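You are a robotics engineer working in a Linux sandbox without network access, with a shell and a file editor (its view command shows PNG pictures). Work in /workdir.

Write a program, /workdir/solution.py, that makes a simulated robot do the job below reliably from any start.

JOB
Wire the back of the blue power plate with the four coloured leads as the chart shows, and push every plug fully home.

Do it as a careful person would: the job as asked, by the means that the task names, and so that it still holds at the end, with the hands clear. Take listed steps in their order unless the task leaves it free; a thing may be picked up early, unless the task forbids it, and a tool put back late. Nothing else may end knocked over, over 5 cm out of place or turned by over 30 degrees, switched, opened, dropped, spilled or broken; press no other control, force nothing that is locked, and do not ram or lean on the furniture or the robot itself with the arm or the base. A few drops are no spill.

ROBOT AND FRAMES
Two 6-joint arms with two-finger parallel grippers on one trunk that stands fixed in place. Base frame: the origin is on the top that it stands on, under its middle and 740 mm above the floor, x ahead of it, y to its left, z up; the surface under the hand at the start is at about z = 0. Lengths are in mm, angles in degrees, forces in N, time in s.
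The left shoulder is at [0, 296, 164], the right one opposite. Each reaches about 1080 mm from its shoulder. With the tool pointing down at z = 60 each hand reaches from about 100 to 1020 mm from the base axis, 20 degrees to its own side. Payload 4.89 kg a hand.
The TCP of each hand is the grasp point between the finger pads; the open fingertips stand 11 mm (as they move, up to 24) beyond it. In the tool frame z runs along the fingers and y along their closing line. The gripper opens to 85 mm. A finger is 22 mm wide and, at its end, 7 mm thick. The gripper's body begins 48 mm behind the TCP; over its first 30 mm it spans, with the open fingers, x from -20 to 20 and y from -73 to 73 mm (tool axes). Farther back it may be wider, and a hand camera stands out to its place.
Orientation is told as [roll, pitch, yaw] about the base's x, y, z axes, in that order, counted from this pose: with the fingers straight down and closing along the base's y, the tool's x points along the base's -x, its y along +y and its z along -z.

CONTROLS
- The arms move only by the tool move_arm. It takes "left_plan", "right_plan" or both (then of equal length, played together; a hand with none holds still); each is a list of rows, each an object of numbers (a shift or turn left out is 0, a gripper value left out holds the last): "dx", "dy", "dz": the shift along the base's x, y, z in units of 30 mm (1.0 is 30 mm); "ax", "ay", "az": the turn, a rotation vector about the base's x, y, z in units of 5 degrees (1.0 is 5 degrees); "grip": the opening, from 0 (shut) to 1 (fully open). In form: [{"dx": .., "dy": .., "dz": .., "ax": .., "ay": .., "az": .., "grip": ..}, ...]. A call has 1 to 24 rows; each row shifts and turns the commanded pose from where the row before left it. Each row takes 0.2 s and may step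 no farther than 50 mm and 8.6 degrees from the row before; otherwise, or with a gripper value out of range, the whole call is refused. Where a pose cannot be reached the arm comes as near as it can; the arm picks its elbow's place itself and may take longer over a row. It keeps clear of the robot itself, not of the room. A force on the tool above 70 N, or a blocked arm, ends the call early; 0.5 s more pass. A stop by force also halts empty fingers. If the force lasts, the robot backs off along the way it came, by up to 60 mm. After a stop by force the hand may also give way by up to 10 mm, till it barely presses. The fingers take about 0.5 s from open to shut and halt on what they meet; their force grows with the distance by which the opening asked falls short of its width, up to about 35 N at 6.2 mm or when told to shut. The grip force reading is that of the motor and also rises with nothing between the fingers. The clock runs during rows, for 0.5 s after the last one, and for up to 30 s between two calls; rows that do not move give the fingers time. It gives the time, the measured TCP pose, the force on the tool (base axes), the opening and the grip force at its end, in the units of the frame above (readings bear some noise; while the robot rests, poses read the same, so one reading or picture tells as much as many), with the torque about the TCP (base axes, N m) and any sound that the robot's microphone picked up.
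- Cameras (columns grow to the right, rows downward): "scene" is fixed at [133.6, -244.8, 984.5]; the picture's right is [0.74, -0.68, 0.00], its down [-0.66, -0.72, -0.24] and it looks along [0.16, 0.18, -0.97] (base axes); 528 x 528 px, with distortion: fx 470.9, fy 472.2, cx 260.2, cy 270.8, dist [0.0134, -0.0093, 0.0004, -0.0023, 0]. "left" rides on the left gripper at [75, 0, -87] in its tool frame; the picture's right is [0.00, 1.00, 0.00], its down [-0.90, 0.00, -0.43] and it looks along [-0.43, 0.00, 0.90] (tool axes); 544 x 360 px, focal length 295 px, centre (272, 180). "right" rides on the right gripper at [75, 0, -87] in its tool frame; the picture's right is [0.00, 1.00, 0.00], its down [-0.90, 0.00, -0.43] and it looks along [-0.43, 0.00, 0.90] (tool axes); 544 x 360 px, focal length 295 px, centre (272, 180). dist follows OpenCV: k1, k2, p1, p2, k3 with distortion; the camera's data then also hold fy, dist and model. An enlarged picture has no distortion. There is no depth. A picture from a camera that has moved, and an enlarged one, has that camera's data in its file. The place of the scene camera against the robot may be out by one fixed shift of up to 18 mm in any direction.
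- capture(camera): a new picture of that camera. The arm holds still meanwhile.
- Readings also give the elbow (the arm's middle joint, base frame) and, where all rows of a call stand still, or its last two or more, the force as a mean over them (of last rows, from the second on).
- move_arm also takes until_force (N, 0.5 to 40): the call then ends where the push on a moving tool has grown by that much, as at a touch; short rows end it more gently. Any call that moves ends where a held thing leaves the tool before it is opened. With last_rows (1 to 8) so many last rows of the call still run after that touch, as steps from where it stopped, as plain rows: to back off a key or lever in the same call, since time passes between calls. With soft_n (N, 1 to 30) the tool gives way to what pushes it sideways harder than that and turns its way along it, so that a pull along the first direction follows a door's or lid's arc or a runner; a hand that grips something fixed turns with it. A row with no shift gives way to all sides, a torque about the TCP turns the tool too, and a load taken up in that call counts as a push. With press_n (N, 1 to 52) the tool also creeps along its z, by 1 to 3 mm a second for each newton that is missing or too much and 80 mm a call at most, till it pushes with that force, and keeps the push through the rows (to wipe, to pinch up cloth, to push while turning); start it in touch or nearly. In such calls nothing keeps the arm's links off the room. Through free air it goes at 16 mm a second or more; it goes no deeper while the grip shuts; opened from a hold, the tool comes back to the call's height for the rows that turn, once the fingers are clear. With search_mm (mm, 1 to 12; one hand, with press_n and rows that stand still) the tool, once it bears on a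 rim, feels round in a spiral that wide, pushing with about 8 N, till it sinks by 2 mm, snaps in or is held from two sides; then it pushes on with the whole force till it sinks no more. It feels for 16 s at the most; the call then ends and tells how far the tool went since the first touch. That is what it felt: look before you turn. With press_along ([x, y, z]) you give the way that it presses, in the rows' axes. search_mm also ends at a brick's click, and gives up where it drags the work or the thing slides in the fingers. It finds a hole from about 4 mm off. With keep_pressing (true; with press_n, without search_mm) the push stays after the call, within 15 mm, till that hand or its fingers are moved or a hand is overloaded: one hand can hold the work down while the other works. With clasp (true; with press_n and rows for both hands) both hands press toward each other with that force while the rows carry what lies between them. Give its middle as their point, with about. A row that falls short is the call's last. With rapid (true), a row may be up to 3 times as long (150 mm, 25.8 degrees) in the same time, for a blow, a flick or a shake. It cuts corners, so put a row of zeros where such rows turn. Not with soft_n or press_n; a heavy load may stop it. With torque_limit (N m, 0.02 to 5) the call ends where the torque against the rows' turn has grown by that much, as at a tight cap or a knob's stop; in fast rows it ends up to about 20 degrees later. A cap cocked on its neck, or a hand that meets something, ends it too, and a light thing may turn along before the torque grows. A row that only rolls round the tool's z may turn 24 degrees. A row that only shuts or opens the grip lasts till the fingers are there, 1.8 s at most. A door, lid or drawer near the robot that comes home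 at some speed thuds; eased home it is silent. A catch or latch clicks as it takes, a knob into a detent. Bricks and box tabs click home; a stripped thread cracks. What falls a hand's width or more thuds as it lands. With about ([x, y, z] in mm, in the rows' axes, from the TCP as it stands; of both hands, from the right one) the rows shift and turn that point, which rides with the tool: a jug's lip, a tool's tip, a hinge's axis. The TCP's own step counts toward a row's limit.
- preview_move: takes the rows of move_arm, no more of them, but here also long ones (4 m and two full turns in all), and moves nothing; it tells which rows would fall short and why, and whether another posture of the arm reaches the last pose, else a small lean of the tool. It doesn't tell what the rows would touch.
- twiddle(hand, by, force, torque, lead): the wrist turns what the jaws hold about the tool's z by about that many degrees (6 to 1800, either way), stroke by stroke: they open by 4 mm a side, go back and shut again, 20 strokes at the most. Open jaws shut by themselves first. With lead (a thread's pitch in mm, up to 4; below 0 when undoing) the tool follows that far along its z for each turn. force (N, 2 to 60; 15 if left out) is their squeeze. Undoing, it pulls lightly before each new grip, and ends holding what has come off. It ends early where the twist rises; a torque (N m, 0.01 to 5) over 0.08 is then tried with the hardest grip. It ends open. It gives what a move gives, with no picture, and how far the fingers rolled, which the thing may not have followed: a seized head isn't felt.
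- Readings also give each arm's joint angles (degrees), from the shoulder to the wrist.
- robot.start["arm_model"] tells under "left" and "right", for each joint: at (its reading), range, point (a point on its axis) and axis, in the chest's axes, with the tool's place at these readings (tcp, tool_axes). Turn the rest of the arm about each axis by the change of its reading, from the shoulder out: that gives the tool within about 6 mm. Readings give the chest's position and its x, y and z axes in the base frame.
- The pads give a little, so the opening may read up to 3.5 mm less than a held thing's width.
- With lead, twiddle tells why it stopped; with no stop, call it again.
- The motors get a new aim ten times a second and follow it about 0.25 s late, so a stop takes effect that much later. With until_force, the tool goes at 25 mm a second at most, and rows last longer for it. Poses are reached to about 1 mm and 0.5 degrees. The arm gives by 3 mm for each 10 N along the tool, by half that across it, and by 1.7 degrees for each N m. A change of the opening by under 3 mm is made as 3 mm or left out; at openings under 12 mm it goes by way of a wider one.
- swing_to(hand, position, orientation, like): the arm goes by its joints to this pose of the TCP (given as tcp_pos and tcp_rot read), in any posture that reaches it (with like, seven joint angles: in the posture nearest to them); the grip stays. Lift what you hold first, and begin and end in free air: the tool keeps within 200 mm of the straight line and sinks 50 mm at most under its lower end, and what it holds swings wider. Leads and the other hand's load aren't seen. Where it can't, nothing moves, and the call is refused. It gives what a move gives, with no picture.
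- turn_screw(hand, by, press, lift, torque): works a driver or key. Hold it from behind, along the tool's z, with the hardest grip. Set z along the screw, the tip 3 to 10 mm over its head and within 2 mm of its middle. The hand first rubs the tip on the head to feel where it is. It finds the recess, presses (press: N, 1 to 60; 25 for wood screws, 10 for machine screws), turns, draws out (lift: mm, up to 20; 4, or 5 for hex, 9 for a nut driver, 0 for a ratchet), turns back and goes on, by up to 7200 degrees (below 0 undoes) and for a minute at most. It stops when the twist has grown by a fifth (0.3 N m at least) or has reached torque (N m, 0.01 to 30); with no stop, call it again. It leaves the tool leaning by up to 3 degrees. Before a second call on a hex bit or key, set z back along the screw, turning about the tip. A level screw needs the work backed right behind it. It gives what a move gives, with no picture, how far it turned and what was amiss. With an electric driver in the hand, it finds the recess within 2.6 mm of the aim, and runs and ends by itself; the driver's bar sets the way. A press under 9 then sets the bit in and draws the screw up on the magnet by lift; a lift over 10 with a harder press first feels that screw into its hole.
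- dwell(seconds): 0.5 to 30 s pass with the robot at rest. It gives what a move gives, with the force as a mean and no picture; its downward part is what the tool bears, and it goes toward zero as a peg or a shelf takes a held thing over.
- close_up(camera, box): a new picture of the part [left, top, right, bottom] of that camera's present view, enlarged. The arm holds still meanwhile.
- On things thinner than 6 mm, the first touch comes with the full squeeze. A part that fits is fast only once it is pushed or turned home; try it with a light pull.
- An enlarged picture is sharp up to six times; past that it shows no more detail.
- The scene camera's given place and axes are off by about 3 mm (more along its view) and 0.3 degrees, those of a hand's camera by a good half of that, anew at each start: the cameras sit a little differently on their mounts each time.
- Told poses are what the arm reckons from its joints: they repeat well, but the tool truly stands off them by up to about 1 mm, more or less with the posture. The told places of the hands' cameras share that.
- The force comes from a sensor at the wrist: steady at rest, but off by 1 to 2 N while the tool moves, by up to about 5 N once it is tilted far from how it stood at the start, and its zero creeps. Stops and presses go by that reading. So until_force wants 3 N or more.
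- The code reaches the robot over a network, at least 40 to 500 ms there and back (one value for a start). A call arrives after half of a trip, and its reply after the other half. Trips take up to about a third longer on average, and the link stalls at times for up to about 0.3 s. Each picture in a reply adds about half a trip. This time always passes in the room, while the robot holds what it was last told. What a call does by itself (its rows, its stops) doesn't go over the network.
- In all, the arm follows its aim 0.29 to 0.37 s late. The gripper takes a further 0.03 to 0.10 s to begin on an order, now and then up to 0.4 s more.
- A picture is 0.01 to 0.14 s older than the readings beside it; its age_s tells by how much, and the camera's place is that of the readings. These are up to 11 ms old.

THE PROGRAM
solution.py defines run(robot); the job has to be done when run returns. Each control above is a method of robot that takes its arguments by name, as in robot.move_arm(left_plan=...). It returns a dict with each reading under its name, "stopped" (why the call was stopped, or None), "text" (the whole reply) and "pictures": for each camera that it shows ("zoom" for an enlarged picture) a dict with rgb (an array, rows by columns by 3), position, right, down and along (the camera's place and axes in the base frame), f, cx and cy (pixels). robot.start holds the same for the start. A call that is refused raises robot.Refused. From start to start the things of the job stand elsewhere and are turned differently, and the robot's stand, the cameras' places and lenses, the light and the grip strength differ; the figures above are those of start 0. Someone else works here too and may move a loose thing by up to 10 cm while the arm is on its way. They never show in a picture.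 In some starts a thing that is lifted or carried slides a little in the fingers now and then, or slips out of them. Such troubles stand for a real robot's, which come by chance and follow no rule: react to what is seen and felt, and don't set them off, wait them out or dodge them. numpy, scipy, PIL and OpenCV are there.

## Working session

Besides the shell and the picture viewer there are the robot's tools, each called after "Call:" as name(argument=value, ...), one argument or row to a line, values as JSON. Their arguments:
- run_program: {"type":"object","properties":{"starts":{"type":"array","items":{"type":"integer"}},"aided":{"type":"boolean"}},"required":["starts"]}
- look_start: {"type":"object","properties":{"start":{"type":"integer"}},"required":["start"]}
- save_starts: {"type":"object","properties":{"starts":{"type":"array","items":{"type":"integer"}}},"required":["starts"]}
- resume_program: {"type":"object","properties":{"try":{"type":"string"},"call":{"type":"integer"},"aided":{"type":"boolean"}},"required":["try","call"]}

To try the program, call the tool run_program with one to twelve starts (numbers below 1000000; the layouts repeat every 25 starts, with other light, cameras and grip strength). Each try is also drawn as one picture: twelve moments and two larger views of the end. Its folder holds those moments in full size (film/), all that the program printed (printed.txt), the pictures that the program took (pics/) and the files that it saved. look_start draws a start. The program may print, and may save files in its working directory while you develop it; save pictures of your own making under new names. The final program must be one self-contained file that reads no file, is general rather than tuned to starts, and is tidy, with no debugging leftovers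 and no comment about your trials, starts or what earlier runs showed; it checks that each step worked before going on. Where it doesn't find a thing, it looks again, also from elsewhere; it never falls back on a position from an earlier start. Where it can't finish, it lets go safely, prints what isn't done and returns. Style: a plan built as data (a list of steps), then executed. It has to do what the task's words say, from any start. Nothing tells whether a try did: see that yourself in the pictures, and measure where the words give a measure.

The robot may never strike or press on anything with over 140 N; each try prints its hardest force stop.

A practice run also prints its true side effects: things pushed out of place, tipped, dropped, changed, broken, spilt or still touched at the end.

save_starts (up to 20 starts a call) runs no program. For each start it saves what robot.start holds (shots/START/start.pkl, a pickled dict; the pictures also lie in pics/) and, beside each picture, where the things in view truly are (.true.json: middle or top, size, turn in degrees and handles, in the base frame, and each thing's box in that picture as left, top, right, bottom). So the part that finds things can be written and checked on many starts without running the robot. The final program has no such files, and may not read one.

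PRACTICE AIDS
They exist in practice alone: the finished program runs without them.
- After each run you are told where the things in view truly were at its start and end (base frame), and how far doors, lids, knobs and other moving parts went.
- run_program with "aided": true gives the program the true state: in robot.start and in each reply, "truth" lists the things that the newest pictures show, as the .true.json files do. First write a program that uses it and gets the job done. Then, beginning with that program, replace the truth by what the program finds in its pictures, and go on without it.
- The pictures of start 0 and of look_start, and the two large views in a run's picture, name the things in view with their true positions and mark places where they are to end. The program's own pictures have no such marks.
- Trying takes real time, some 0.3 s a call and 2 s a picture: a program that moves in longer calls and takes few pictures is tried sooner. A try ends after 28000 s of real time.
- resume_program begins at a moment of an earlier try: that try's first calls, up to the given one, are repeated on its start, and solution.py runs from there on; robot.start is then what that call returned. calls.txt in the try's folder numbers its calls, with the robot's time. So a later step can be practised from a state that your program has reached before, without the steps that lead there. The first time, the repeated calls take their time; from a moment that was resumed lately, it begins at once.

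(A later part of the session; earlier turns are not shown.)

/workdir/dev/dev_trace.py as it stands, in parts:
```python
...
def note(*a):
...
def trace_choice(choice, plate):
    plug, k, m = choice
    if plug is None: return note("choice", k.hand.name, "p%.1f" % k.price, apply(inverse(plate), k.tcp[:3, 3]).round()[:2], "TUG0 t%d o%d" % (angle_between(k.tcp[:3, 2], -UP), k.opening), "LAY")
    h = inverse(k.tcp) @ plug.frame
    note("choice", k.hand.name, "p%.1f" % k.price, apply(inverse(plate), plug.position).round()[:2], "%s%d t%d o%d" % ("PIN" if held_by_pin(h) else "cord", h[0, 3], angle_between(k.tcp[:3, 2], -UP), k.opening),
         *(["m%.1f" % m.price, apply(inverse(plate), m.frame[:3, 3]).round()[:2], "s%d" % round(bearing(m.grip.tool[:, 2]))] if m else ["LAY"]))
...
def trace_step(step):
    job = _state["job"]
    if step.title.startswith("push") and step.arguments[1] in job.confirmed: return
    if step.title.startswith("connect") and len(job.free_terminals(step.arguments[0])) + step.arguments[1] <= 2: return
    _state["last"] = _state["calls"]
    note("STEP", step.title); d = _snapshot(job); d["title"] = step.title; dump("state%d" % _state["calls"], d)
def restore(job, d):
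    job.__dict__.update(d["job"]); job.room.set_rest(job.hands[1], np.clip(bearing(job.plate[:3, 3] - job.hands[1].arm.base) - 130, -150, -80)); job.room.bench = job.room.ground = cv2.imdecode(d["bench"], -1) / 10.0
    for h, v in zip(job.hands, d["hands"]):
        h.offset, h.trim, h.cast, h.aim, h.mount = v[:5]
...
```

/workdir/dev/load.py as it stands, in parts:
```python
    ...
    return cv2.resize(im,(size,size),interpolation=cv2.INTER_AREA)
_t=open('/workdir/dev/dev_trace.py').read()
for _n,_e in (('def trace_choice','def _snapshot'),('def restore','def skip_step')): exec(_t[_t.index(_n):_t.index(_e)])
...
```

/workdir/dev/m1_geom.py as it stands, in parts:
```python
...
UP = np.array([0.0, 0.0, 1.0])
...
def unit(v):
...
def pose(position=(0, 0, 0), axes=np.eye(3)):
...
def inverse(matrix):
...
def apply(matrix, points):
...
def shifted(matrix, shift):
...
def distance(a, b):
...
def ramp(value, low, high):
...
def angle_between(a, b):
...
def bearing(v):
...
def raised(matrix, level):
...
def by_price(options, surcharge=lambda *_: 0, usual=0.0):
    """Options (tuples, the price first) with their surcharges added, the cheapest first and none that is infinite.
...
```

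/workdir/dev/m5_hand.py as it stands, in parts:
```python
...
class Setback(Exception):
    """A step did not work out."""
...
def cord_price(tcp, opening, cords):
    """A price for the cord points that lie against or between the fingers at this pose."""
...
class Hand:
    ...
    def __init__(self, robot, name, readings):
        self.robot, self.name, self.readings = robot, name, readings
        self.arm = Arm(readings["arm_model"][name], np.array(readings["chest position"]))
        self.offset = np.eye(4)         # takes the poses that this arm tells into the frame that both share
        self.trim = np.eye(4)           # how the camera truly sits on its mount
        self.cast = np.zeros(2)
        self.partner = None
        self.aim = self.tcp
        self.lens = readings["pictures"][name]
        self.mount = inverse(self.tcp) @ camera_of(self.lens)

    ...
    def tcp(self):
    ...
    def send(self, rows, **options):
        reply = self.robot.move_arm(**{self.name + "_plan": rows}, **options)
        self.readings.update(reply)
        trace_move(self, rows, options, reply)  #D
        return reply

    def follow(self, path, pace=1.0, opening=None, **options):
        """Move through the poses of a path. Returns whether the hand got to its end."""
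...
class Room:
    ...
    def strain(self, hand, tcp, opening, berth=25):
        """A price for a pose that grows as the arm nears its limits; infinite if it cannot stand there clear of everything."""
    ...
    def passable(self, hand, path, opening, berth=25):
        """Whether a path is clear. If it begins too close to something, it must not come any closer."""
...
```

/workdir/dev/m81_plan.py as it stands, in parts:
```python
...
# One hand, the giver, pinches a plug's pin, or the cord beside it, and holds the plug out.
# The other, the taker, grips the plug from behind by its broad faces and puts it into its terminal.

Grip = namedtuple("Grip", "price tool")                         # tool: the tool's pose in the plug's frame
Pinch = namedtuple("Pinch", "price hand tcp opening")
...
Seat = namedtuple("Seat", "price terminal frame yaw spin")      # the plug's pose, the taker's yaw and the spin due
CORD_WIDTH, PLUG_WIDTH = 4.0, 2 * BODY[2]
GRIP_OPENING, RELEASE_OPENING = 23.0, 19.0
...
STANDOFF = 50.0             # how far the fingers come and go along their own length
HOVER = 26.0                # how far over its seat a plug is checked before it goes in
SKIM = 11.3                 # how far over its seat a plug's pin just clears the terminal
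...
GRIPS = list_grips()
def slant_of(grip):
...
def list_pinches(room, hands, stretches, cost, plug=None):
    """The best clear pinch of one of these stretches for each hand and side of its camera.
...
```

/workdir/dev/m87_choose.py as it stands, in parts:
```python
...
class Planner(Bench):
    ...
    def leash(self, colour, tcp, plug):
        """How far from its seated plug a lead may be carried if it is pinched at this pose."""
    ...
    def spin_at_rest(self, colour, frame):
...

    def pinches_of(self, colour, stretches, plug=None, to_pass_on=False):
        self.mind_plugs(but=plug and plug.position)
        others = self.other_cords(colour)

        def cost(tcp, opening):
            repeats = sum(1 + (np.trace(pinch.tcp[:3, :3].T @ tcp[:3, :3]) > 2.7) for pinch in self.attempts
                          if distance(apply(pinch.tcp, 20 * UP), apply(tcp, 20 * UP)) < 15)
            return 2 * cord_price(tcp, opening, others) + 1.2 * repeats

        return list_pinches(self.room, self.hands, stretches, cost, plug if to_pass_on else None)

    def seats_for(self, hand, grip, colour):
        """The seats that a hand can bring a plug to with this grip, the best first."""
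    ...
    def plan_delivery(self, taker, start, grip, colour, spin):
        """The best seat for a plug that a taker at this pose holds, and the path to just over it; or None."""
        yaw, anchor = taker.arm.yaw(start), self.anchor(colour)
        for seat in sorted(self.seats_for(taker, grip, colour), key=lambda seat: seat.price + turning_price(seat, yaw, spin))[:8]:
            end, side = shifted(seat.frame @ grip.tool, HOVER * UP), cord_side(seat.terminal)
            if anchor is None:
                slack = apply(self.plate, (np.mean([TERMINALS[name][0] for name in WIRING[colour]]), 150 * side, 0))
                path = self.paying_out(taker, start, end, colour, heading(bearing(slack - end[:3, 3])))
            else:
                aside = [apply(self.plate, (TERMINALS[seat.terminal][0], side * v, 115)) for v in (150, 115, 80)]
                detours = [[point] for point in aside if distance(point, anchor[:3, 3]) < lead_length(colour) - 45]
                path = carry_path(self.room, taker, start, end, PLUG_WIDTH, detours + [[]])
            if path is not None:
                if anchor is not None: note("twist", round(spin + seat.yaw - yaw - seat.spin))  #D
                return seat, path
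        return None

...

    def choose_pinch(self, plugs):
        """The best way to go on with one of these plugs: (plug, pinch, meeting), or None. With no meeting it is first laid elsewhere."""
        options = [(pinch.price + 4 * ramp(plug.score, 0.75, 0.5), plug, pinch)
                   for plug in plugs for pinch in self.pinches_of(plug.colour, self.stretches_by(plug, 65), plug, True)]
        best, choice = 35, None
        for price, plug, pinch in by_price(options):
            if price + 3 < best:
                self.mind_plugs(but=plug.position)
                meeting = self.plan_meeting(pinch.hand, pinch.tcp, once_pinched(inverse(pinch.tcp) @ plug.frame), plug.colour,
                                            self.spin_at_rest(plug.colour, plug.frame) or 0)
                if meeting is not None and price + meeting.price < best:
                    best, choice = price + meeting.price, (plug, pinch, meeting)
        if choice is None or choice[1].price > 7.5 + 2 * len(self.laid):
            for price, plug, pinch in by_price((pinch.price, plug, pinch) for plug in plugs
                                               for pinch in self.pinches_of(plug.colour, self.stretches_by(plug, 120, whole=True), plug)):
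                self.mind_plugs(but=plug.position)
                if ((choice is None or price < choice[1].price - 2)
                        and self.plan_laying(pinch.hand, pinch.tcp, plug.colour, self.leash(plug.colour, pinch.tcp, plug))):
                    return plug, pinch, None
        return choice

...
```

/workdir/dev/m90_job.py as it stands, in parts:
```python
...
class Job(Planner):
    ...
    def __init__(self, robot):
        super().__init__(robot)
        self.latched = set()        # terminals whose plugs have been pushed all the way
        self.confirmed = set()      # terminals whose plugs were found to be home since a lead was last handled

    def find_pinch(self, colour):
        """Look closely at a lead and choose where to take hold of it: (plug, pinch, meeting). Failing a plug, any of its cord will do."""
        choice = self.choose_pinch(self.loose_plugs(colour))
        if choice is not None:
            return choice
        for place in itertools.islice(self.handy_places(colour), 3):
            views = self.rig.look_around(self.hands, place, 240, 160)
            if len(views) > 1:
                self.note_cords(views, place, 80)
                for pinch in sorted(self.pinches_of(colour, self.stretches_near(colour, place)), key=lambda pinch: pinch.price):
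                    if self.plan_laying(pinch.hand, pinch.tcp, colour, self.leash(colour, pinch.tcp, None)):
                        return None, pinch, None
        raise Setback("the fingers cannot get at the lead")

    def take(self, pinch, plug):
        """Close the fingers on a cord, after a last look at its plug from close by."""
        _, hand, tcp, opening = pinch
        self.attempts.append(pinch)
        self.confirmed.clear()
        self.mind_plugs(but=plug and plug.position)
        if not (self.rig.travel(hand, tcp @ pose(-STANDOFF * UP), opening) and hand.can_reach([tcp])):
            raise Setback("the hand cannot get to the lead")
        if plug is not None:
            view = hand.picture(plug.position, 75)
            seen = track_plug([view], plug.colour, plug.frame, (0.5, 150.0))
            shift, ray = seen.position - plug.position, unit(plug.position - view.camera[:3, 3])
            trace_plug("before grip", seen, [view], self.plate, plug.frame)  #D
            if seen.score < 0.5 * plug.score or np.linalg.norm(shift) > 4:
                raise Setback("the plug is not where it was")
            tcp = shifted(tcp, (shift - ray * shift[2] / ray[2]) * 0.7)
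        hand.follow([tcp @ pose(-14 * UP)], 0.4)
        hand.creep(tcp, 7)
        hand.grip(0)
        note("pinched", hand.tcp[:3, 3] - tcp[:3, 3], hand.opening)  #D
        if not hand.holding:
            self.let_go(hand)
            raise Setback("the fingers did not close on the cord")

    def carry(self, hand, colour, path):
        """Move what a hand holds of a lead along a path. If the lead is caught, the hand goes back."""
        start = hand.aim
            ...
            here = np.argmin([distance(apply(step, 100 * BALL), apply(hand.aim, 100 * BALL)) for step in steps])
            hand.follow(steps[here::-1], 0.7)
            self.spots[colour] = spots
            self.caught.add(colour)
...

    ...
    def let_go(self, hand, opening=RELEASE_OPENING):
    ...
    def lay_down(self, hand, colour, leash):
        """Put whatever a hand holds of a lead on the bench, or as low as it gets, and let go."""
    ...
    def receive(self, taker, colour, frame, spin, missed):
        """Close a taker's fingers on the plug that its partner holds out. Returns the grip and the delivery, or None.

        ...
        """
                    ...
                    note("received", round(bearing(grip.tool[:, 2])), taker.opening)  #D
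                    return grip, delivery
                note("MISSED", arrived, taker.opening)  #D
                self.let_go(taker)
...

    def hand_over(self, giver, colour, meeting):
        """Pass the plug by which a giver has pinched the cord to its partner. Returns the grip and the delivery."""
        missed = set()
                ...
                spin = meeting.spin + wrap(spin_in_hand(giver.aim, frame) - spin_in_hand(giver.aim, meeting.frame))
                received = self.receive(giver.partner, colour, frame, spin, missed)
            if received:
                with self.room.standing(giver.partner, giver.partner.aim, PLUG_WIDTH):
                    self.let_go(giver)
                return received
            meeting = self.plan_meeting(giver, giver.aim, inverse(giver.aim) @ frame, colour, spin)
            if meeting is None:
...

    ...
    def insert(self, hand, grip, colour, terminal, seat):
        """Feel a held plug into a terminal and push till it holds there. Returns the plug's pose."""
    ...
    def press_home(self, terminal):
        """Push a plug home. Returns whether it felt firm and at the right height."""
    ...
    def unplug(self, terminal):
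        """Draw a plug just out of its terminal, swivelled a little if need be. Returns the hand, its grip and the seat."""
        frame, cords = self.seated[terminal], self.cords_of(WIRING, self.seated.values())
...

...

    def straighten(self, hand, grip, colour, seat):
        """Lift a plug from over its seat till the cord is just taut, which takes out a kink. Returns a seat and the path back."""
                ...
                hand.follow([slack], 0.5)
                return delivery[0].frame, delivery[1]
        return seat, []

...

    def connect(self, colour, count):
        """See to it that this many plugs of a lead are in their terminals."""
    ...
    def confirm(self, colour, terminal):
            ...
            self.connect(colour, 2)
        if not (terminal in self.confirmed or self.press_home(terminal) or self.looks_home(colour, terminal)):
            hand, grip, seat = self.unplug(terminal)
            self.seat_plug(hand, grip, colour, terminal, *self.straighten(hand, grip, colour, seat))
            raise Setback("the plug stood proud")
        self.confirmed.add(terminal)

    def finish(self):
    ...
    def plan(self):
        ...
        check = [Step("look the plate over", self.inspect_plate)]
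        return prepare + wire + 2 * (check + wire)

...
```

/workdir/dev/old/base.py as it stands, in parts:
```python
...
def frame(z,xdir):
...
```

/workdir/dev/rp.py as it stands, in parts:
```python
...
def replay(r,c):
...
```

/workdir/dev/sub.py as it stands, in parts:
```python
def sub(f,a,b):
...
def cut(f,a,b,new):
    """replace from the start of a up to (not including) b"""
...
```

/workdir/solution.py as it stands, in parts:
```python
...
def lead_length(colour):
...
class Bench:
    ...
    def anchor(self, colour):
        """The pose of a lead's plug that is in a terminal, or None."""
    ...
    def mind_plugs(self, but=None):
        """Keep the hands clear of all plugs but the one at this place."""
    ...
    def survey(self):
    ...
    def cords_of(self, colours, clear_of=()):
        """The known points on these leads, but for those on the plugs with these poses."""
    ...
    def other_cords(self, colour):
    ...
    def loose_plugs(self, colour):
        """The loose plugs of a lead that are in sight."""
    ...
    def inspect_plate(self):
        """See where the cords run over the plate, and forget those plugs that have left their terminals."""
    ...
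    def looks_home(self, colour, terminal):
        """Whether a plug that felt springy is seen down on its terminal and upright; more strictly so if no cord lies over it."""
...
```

View /workdir/v/a.png

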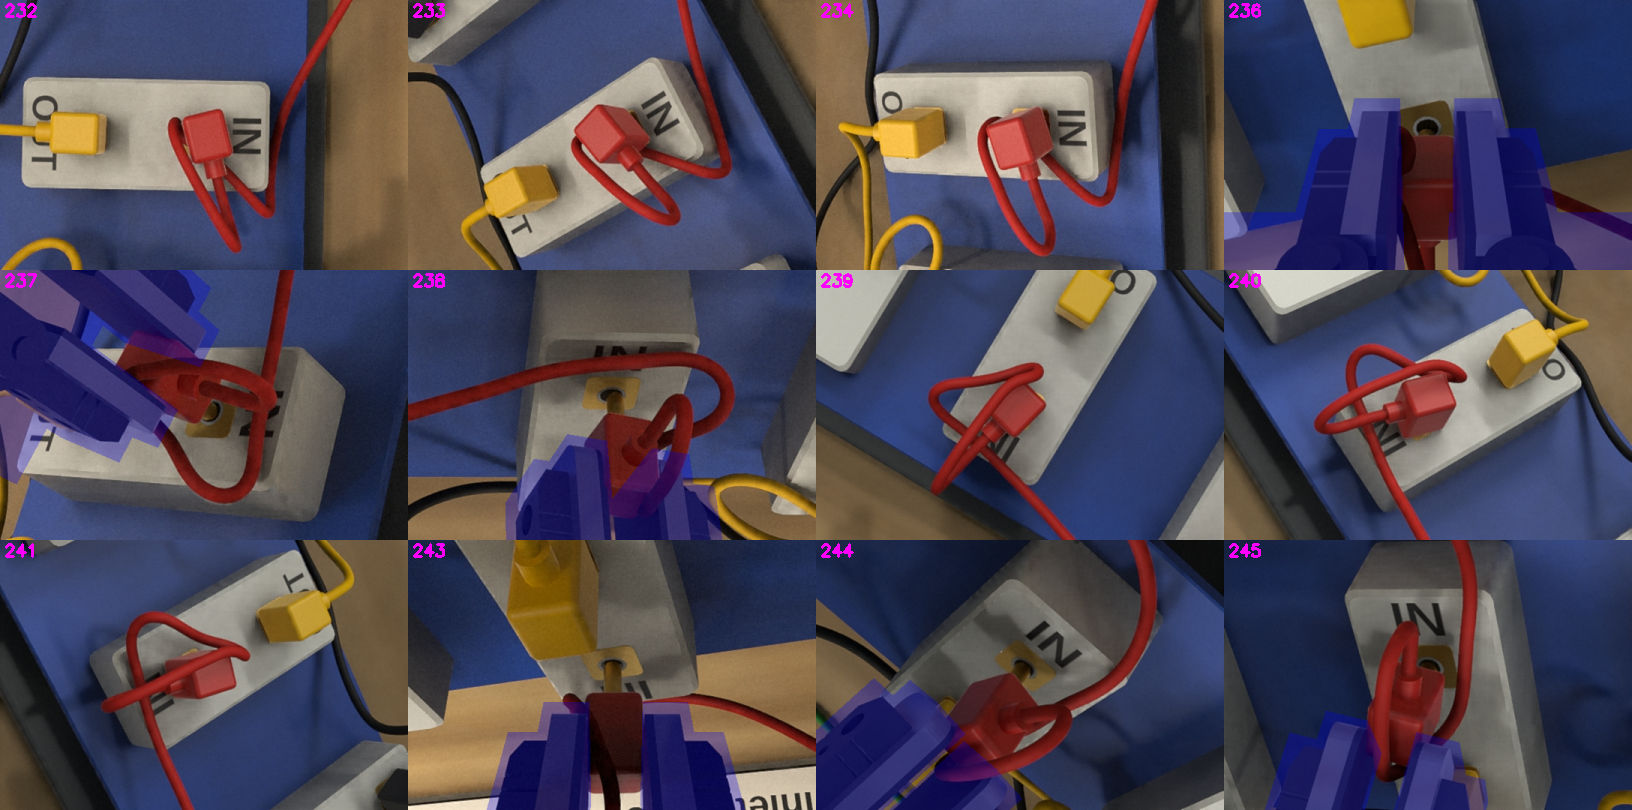

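```bash
cd /workdir/dev; mkdir -p old/v33; cp m*.py dev_trace.py old/v33/; cp ../solution.py old/sol33.py; grep -n "def by_price" -A22 m1_geom.py; cat > e.py <<'E'
from sub import *
f='m87_choose.py'
sub(f,'''    def pinches_of(self, colour, stretches, plug=None, to_pass_on=False):
        self.mind_plugs(but=plug and plug.position)
        others = self.other_cords(colour)
''','''    def pinch_cost(self, colour):
        """A function that rates a pose of the fingers on a lead for the other cords there, and for having failed before."""
        others = self.other_cords(colour)
''')
sub(f,'''        return list_pinches(self.room, self.hands, stretches, cost, plug if to_pass_on else None)
''','''        return cost

    def pinches_of(self, colour, stretches, plug=None, to_pass_on=False):
        self.mind_plugs(but=plug and plug.position)
        return list_pinches(self.room, self.hands, stretches, self.pinch_cost(colour), plug if to_pass_on else None)
''')
sub(f,'''                return seat, path
''','''                return Delivery(taker, grip, seat.terminal, seat.frame, path)
''')
sub(f,'''"""The best seat for a plug that a taker at this pose holds, and the path to just over it; or None."""''','''"""The best way to a seat for a plug that a taker at this pose holds; or None."""''')
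sub(f,'''    def choose_pinch(self, plugs):
''','''    def choose_grip(self, plugs):
        """The best way for a taker to grip one of these plugs where it stands, pin downward: (plug, pinch, delivery), or None."""
        for plug in plugs:
            self.mind_plugs(but=plug.position)
            cost, own = self.pinch_cost(plug.colour), self.cords_of([plug.colour], [plug.frame])

            def surcharge(hand, tcp, opening, _):
                return (max(self.room.strain(hand, place, opening) for place in (shifted(tcp, UP), tcp @ pose(-STANDOFF * UP)))
                        + cost(tcp, opening) + cord_price(tcp, opening, own))

            options = [(grip.price + extra + 4 * ramp(plug.score, 0.75, 0.5), hand, plug.frame @ grip.tool, opening, grip)
                       for hand, grip, (opening, extra) in itertools.product(self.hands, GRIPS, ((GRIP_OPENING, 0), (RELEASE_OPENING, 1)))
                       if (plug.frame @ grip.tool)[2, 2] < -0.6]
            for price, *pinch, grip in itertools.islice(by_price(options, surcharge), 8):
                delivery = price < 7 and self.plan_delivery(*pinch[:2], grip, plug.colour, self.spin_at_rest(plug.colour, plug.frame) or 0)
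                if delivery:
                    return plug, Pinch(price, *pinch), delivery
        return None

    def choose_pinch(self, plugs):
''')
sub('m81_plan.py','''CORD_WIDTH, PLUG_WIDTH =''','''Delivery = namedtuple("Delivery", "hand grip terminal seat path")       # the plug's pose when home, and the way to just over it
CORD_WIDTH, PLUG_WIDTH =''')
sub('m81_plan.py','''puts it into its terminal.
''','''puts it into its terminal.
# A plug that stands with its back upward needs no giver.
''')
f='m90_job.py'
sub(f,'''        """Look closely at a lead and choose where to take hold of it: (plug, pinch, meeting). Failing a plug, any of its cord will do."""
        choice = self.choose_pinch(self.loose_plugs(colour))
''','''        """Look closely at a lead and choose where to take hold of it. Failing a plug, any of its cord will do.

        Returns the plug, the pinch and what is to follow: a delivery, a meeting, or None if the lead is only to be moved.
        """
        plugs = self.loose_plugs(colour)
        choice = self.choose_grip(plugs) or self.choose_pinch(plugs)
''')
sub(f,'''            hand.follow(steps[here::-1], 0.7)
''','''            hand.follow([raised(step, 45) for step in steps[here::-1]], 0.7, until_force=20)
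''')
sub(f,"Returns the grip and the delivery, or None.","Returns the delivery, or None.")
sub(f,"                    return grip, delivery\n","                    return delivery\n")
sub(f,"to its partner. Returns the grip and the delivery.","to its partner. Returns the delivery.")
sub(f,'''                received = self.receive(giver.partner, colour, frame, spin, missed)
            if received:''','''                delivery = self.receive(giver.partner, colour, frame, spin, missed)
            if delivery:''')
sub(f,"                return received\n","                return delivery\n")
sub(f,"swivelled a little if need be. Returns the hand, its grip and the seat.","swivelled a little if need be. Returns the delivery that puts it back.")
sub(f,'''                    self.confirmed.clear()
                    hand.follow([shifted(tcp, SKIM * UP)], 0.03)
                    return hand, grip, seat
''','''                    self.confirmed.clear()
                    hand.follow([shifted(tcp, SKIM * UP)], 0.03)
                    return Delivery(hand, grip, terminal, seat, [])
''')
cut(f,'    def straighten(','    def connect(','''    def straighten(self, colour, delivery):
        """Lift a plug from over its seat till the cord is just taut, which takes out a kink. Returns the delivery from there."""
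        (hand, grip, _, seat, _), anchor = delivery, self.anchor(colour)
        if anchor is not None:
            slack, taut = (pose(anchor[:3, 3] + (lead_length(colour) + extra) * unit(2 * UP - seat[:3, 1]), seat[:3, :3]) @ grip.tool
                           for extra in (-35, 25))
            way = [shifted(hand.aim, 50 * UP), slack]
            way_back = self.plan_delivery(hand, slack, grip, colour, self.spin_at_rest(colour, seat))
            if way_back and self.room.passable(hand, [hand.aim, *way, taut], PLUG_WIDTH):
                if hand.follow(way, 0.7, until_force=5):
                    hand.follow([taut], 0.025, until_force=3.5)
                    note("straightened", distance((hand.aim @ inverse(grip.tool))[:3, 3], anchor[:3, 3]) - lead_length(colour))  #D
                    hand.follow([slack], 0.5)
                    return way_back
                note("straightening stopped")  #D
                return delivery._replace(path=[way[0], shifted(seat @ grip.tool, HOVER * UP)])
        return delivery

    def seat_plug(self, colour, delivery):
        """Bring the plug that a hand holds into its terminal, let go and push it home."""
        hand, grip, terminal, seat, path = delivery
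        try:
            if path:
                self.carry(hand, colour, path)
            self.seated[terminal] = self.insert(hand, grip, colour, terminal, seat)
        except Setback:
            self.lay_down(hand, colour, np.inf if self.anchor(colour) is None else lead_length(colour) - 55)
            raise
        self.let_go(hand)
        self.latched.discard(terminal)
        self.press_home(terminal)

    def plug_in(self, colour):
        """Take up a loose plug of a lead and put it home in its terminal."""
        plug, pinch, sequel = self.find_pinch(colour)
        trace_choice((plug, pinch, sequel), self.plate)  #D
        self.take(pinch, plug)
        try:
            if sequel is None:
                raise Setback("the lead could only be laid in a handier place")
            delivery = self.hand_over(pinch.hand, colour, sequel) if isinstance(sequel, Meeting) else sequel
            if abs(delivery.hand.opening - PLUG_WIDTH) > 1.3:
                raise Setback("the plug does not sit squarely in the fingers")
        except Setback:
            holder = min(self.hands, key=lambda hand: hand.opening if hand.shut else np.inf)
            self.lay_down(holder, colour, self.leash(colour, pinch.tcp, plug))
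            raise
        note("deliver", delivery.terminal, round(bearing((inverse(self.plate) @ delivery.seat)[:, 1])))  #D
        self.attempts, self.laid = [], []
        self.seat_plug(colour, delivery)

''')
sub(f,'''            delivery = self.hand_over(pinch.hand, colour, sequel) if isinstance(sequel, Meeting) else sequel
            if abs(delivery.hand.opening - PLUG_WIDTH) > 1.3:
                raise Setback("the plug does not sit squarely in the fingers")
        except Setback:
            holder = min(self.hands, key=lambda hand: hand.opening if hand.shut else np.inf)
            self.lay_down(holder, colour''','''            if isinstance(sequel, Delivery) and abs(pinch.hand.opening - PLUG_WIDTH) > 1.3:
                raise Setback("the plug does not sit squarely in the fingers")
            delivery = self.hand_over(pinch.hand, colour, sequel) if isinstance(sequel, Meeting) else sequel
        except Setback:
            self.lay_down(pinch.hand, colour''')
sub(f,'''        if not (terminal in self.confirmed or self.press_home(terminal) or self.looks_home(colour, terminal)):
            hand, grip, seat = self.unplug(terminal)
            self.seat_plug(hand, grip, colour, terminal, *self.straighten(hand, grip, colour, seat))
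            raise Setback("the plug stood proud")
        self.confirmed.add(terminal)
''','''        pops = sum(hand.pops for hand in self.hands)
        if not (self.confirmed.get(terminal) == pops or self.press_home(terminal) or self.looks_home(colour, terminal)):
            self.seat_plug(colour, self.straighten(colour, self.unplug(terminal)))
            raise Setback("the plug stood proud")
        self.confirmed[terminal] = pops
''')
sub(f,'''        self.confirmed = set()      # terminals whose plugs were found to be home since a lead was last handled
''','''        self.confirmed = {}         # terminals found to be right since a lead was last handled: the pops heard till then
''')
sub(f,"wire + 2 * (check + wire)","wire + 3 * (check + wire)")
sub('m5_hand.py','''        self.partner = None
''','''        self.partner = None
        self.pops = 0                   # how often a plug was heard to come out while this hand moved
''')
sub('m5_hand.py','''        self.readings.update(reply)
''','''        self.readings.update(reply)
        self.pops += "pop" in reply["text"]
''')
f='dev_trace.py'
sub(f,'''    h = inverse(k.tcp) @ plug.frame
''','''    if isinstance(m, Delivery): return note("choice", k.hand.name, "p%.1f" % k.price, apply(inverse(plate), plug.position).round()[:2], "DIRECT! t%d o%d s%d" % (angle_between(k.tcp[:3, 2], -UP), k.opening, slant_of(m.grip)))
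    h = inverse(k.tcp) @ plug.frame
''')
sub(f,"step.arguments[1] in job.confirmed: return","job.confirmed.get(step.arguments[1]) == sum(h.pops for h in job.hands): return")
sub(f,'''job.__dict__.update(d["job"]);''','''job.__dict__.update(d["job"]); job.confirmed = dict.fromkeys(job.confirmed, 0);''')
E
python3 e.py; grep -n "def raised" -A4 m1_geom.py; cat > q5.py <<'E'
from rp import *
for a in sys.argv[1:]:
    r,c,col=a.split(':'); J=replay(r,int(c)); 
    import io,contextlib
    with contextlib.redirect_stdout(io.StringIO()): J.survey(); J.inspect_plate(); plugs=J.loose_plugs(col)
    t=time.time(); ch=J.choose_grip(plugs); print(a,round(time.time()-t,1),[(round(p.score,2),p.frame[2,:3].round(2)) for p in plugs],end=' ')
    if ch: trace_choice(ch,J.plate); print('     ',ch[2].terminal,round(bearing((inverse(J.plate)@ch[2].seat)[:,1])), [round(s.price,1) for s in J.seats_for(ch[2].hand,ch[2].grip,col) if np.allclose(s.frame,ch[2].seat)], 'best', min([s.price for h in J.hands for g in GRIPS if g.price==0 for s in J.seats_for(h,g,col)[:1]]))
    else: print(None)
E
python3 q5.py 033_start242:{723,772,829,875,922,1566,1612,1659,1789}:black 033_start245:{526,579,628}:red 033_start242:202:yellow 033_start249:871:green
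```

```text
144:def by_price(options, surcharge=lambda *_: 0, usual=0.0):
145-    """Options (tuples, the price first) with their surcharges added, the cheapest first and none that is infinite.
146-
147-    A surcharge is only worked out when it is needed, and none is expected to be under the usual one.
148-    """
149-    ready = []
150-    for k, (price, *details) in enumerate(sorted(options, key=lambda option: option[0]) + [(np.inf,)]):
151-        while ready and ready[0][0] <= price + usual and ready[0][0] < np.inf:
152-            total, _, chosen = heapq.heappop(ready)
153-            yield total, *chosen
154-        if price < np.inf:
155-            heapq.heappush(ready, (price + surcharge(*details), k, details))
156-
157-
158-BALL = unit(box_skin((-1, -1, -1), (1, 1, 1), 1))
159-
106:def raised(matrix, level):
107-    return shifted(matrix, UP * max(0, level - matrix[2, 3]))
108-
109-
110-def upright(tcp):
033_start242:723:black 0.0 [(np.float64(0.76), array([-0.72, -0.22,  0.66]))] None
twist 9
033_start242:772:black 0.2 [(np.float64(0.64), array([-0.93, -0.26,  0.25]))] choice left p3.2 [-174.  -62.] DIRECT! t20 o23 s30
      inlet N -45 [np.float64(0.6)] best 2.1188597438182386
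twist -19
033_start242:829:black 0.3 [(np.float64(0.72), array([-0.67, -0.51, -0.54]))] choice right p1.2 [ 242. -102.] DIRECT! t33 o23 s30
      inlet N -60 [np.float64(0.3)] best 2.1188597438182386
twist -18
033_start242:875:black 0.3 [(np.float64(0.73), array([-0.65, -0.54, -0.54]))] choice right p1.0 [ 211. -133.] DIRECT! t33 o23 s30
      inlet N -60 [np.float64(0.3)] best 2.1188597438182386
twist -18
033_start242:922:black 0.3 [(np.float64(0.78), array([-0.66, -0.53, -0.53]))] choice right p0.7 [ 269. -157.] DIRECT! t33 o23 s30
      inlet N -60 [np.float64(0.3)] best 2.1188597438182386
twist -18
033_start242:1566:black 0.3 [(np.float64(0.78), array([-0.65, -0.55, -0.52]))] choice right p0.7 [261. -81.] DIRECT! t33 o23 s30
      inlet N -60 [np.float64(0.3)] best 2.1188597438182386
twist -18
033_start242:1612:black 0.3 [(np.float64(0.77), array([-0.65, -0.55, -0.53]))] choice right p0.7 [263. -85.] DIRECT! t33 o23 s30
      inlet N -60 [np.float64(0.3)] best 2.1188597438182386
033_start242:1659:black 0.0 [(np.float64(0.83), array([-0.48, -0.01, -0.88]))] None
033_start242:1789:black 0.0 [(np.float64(0.72), array([ 1.  , -0.03, -0.04]))] None
033_start245:526:red 0.1 [(np.float64(0.67), array([-0.66, -0.74,  0.1 ]))] None
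twist -1
033_start245:579:red 0.5 [(np.float64(0.66), array([-0.7 , -0.71, -0.05]))] choice left p5.0 [113. 139.] DIRECT! t3 o23 s45
      inlet L 105 [np.float64(0.2)] best 0.0
twist 15
033_start245:628:red 0.1 [(np.float64(0.66), array([-0.68, -0.63,  0.38]))] choice left p2.0 [ 57. 148.] DIRECT! t34 o23 s15
      inlet L -15 [np.float64(3.2)] best 0.0
033_start242:202:yellow 0.0 [(np.float64(0.81), array([-0.61,  0.54,  0.58]))] None
033_start249:871:green 0.0 [(np.float64(0.78), array([-0.62,  0.39,  0.68]))] None
```

```bash
cd /workdir/dev; python3 build.py; python3 lint.py; grep -n "delivery\[" m*.py; grep -n "free_to_go" m90_job.py
```

```text
2538 lines
unused {'size'}
self? {'CORNER', 'SCALE', 'CELL'}
once ['__getattr__'] longest 280
155:                free_to_go = delivery and any(room.routes(giver, self.way_back(giver), room.rests[giver], OPEN))
156:            if free_to_go and self.rig.travel(taker, far, GRIP_OPENING) and taker.can_reach([tcp]):
```

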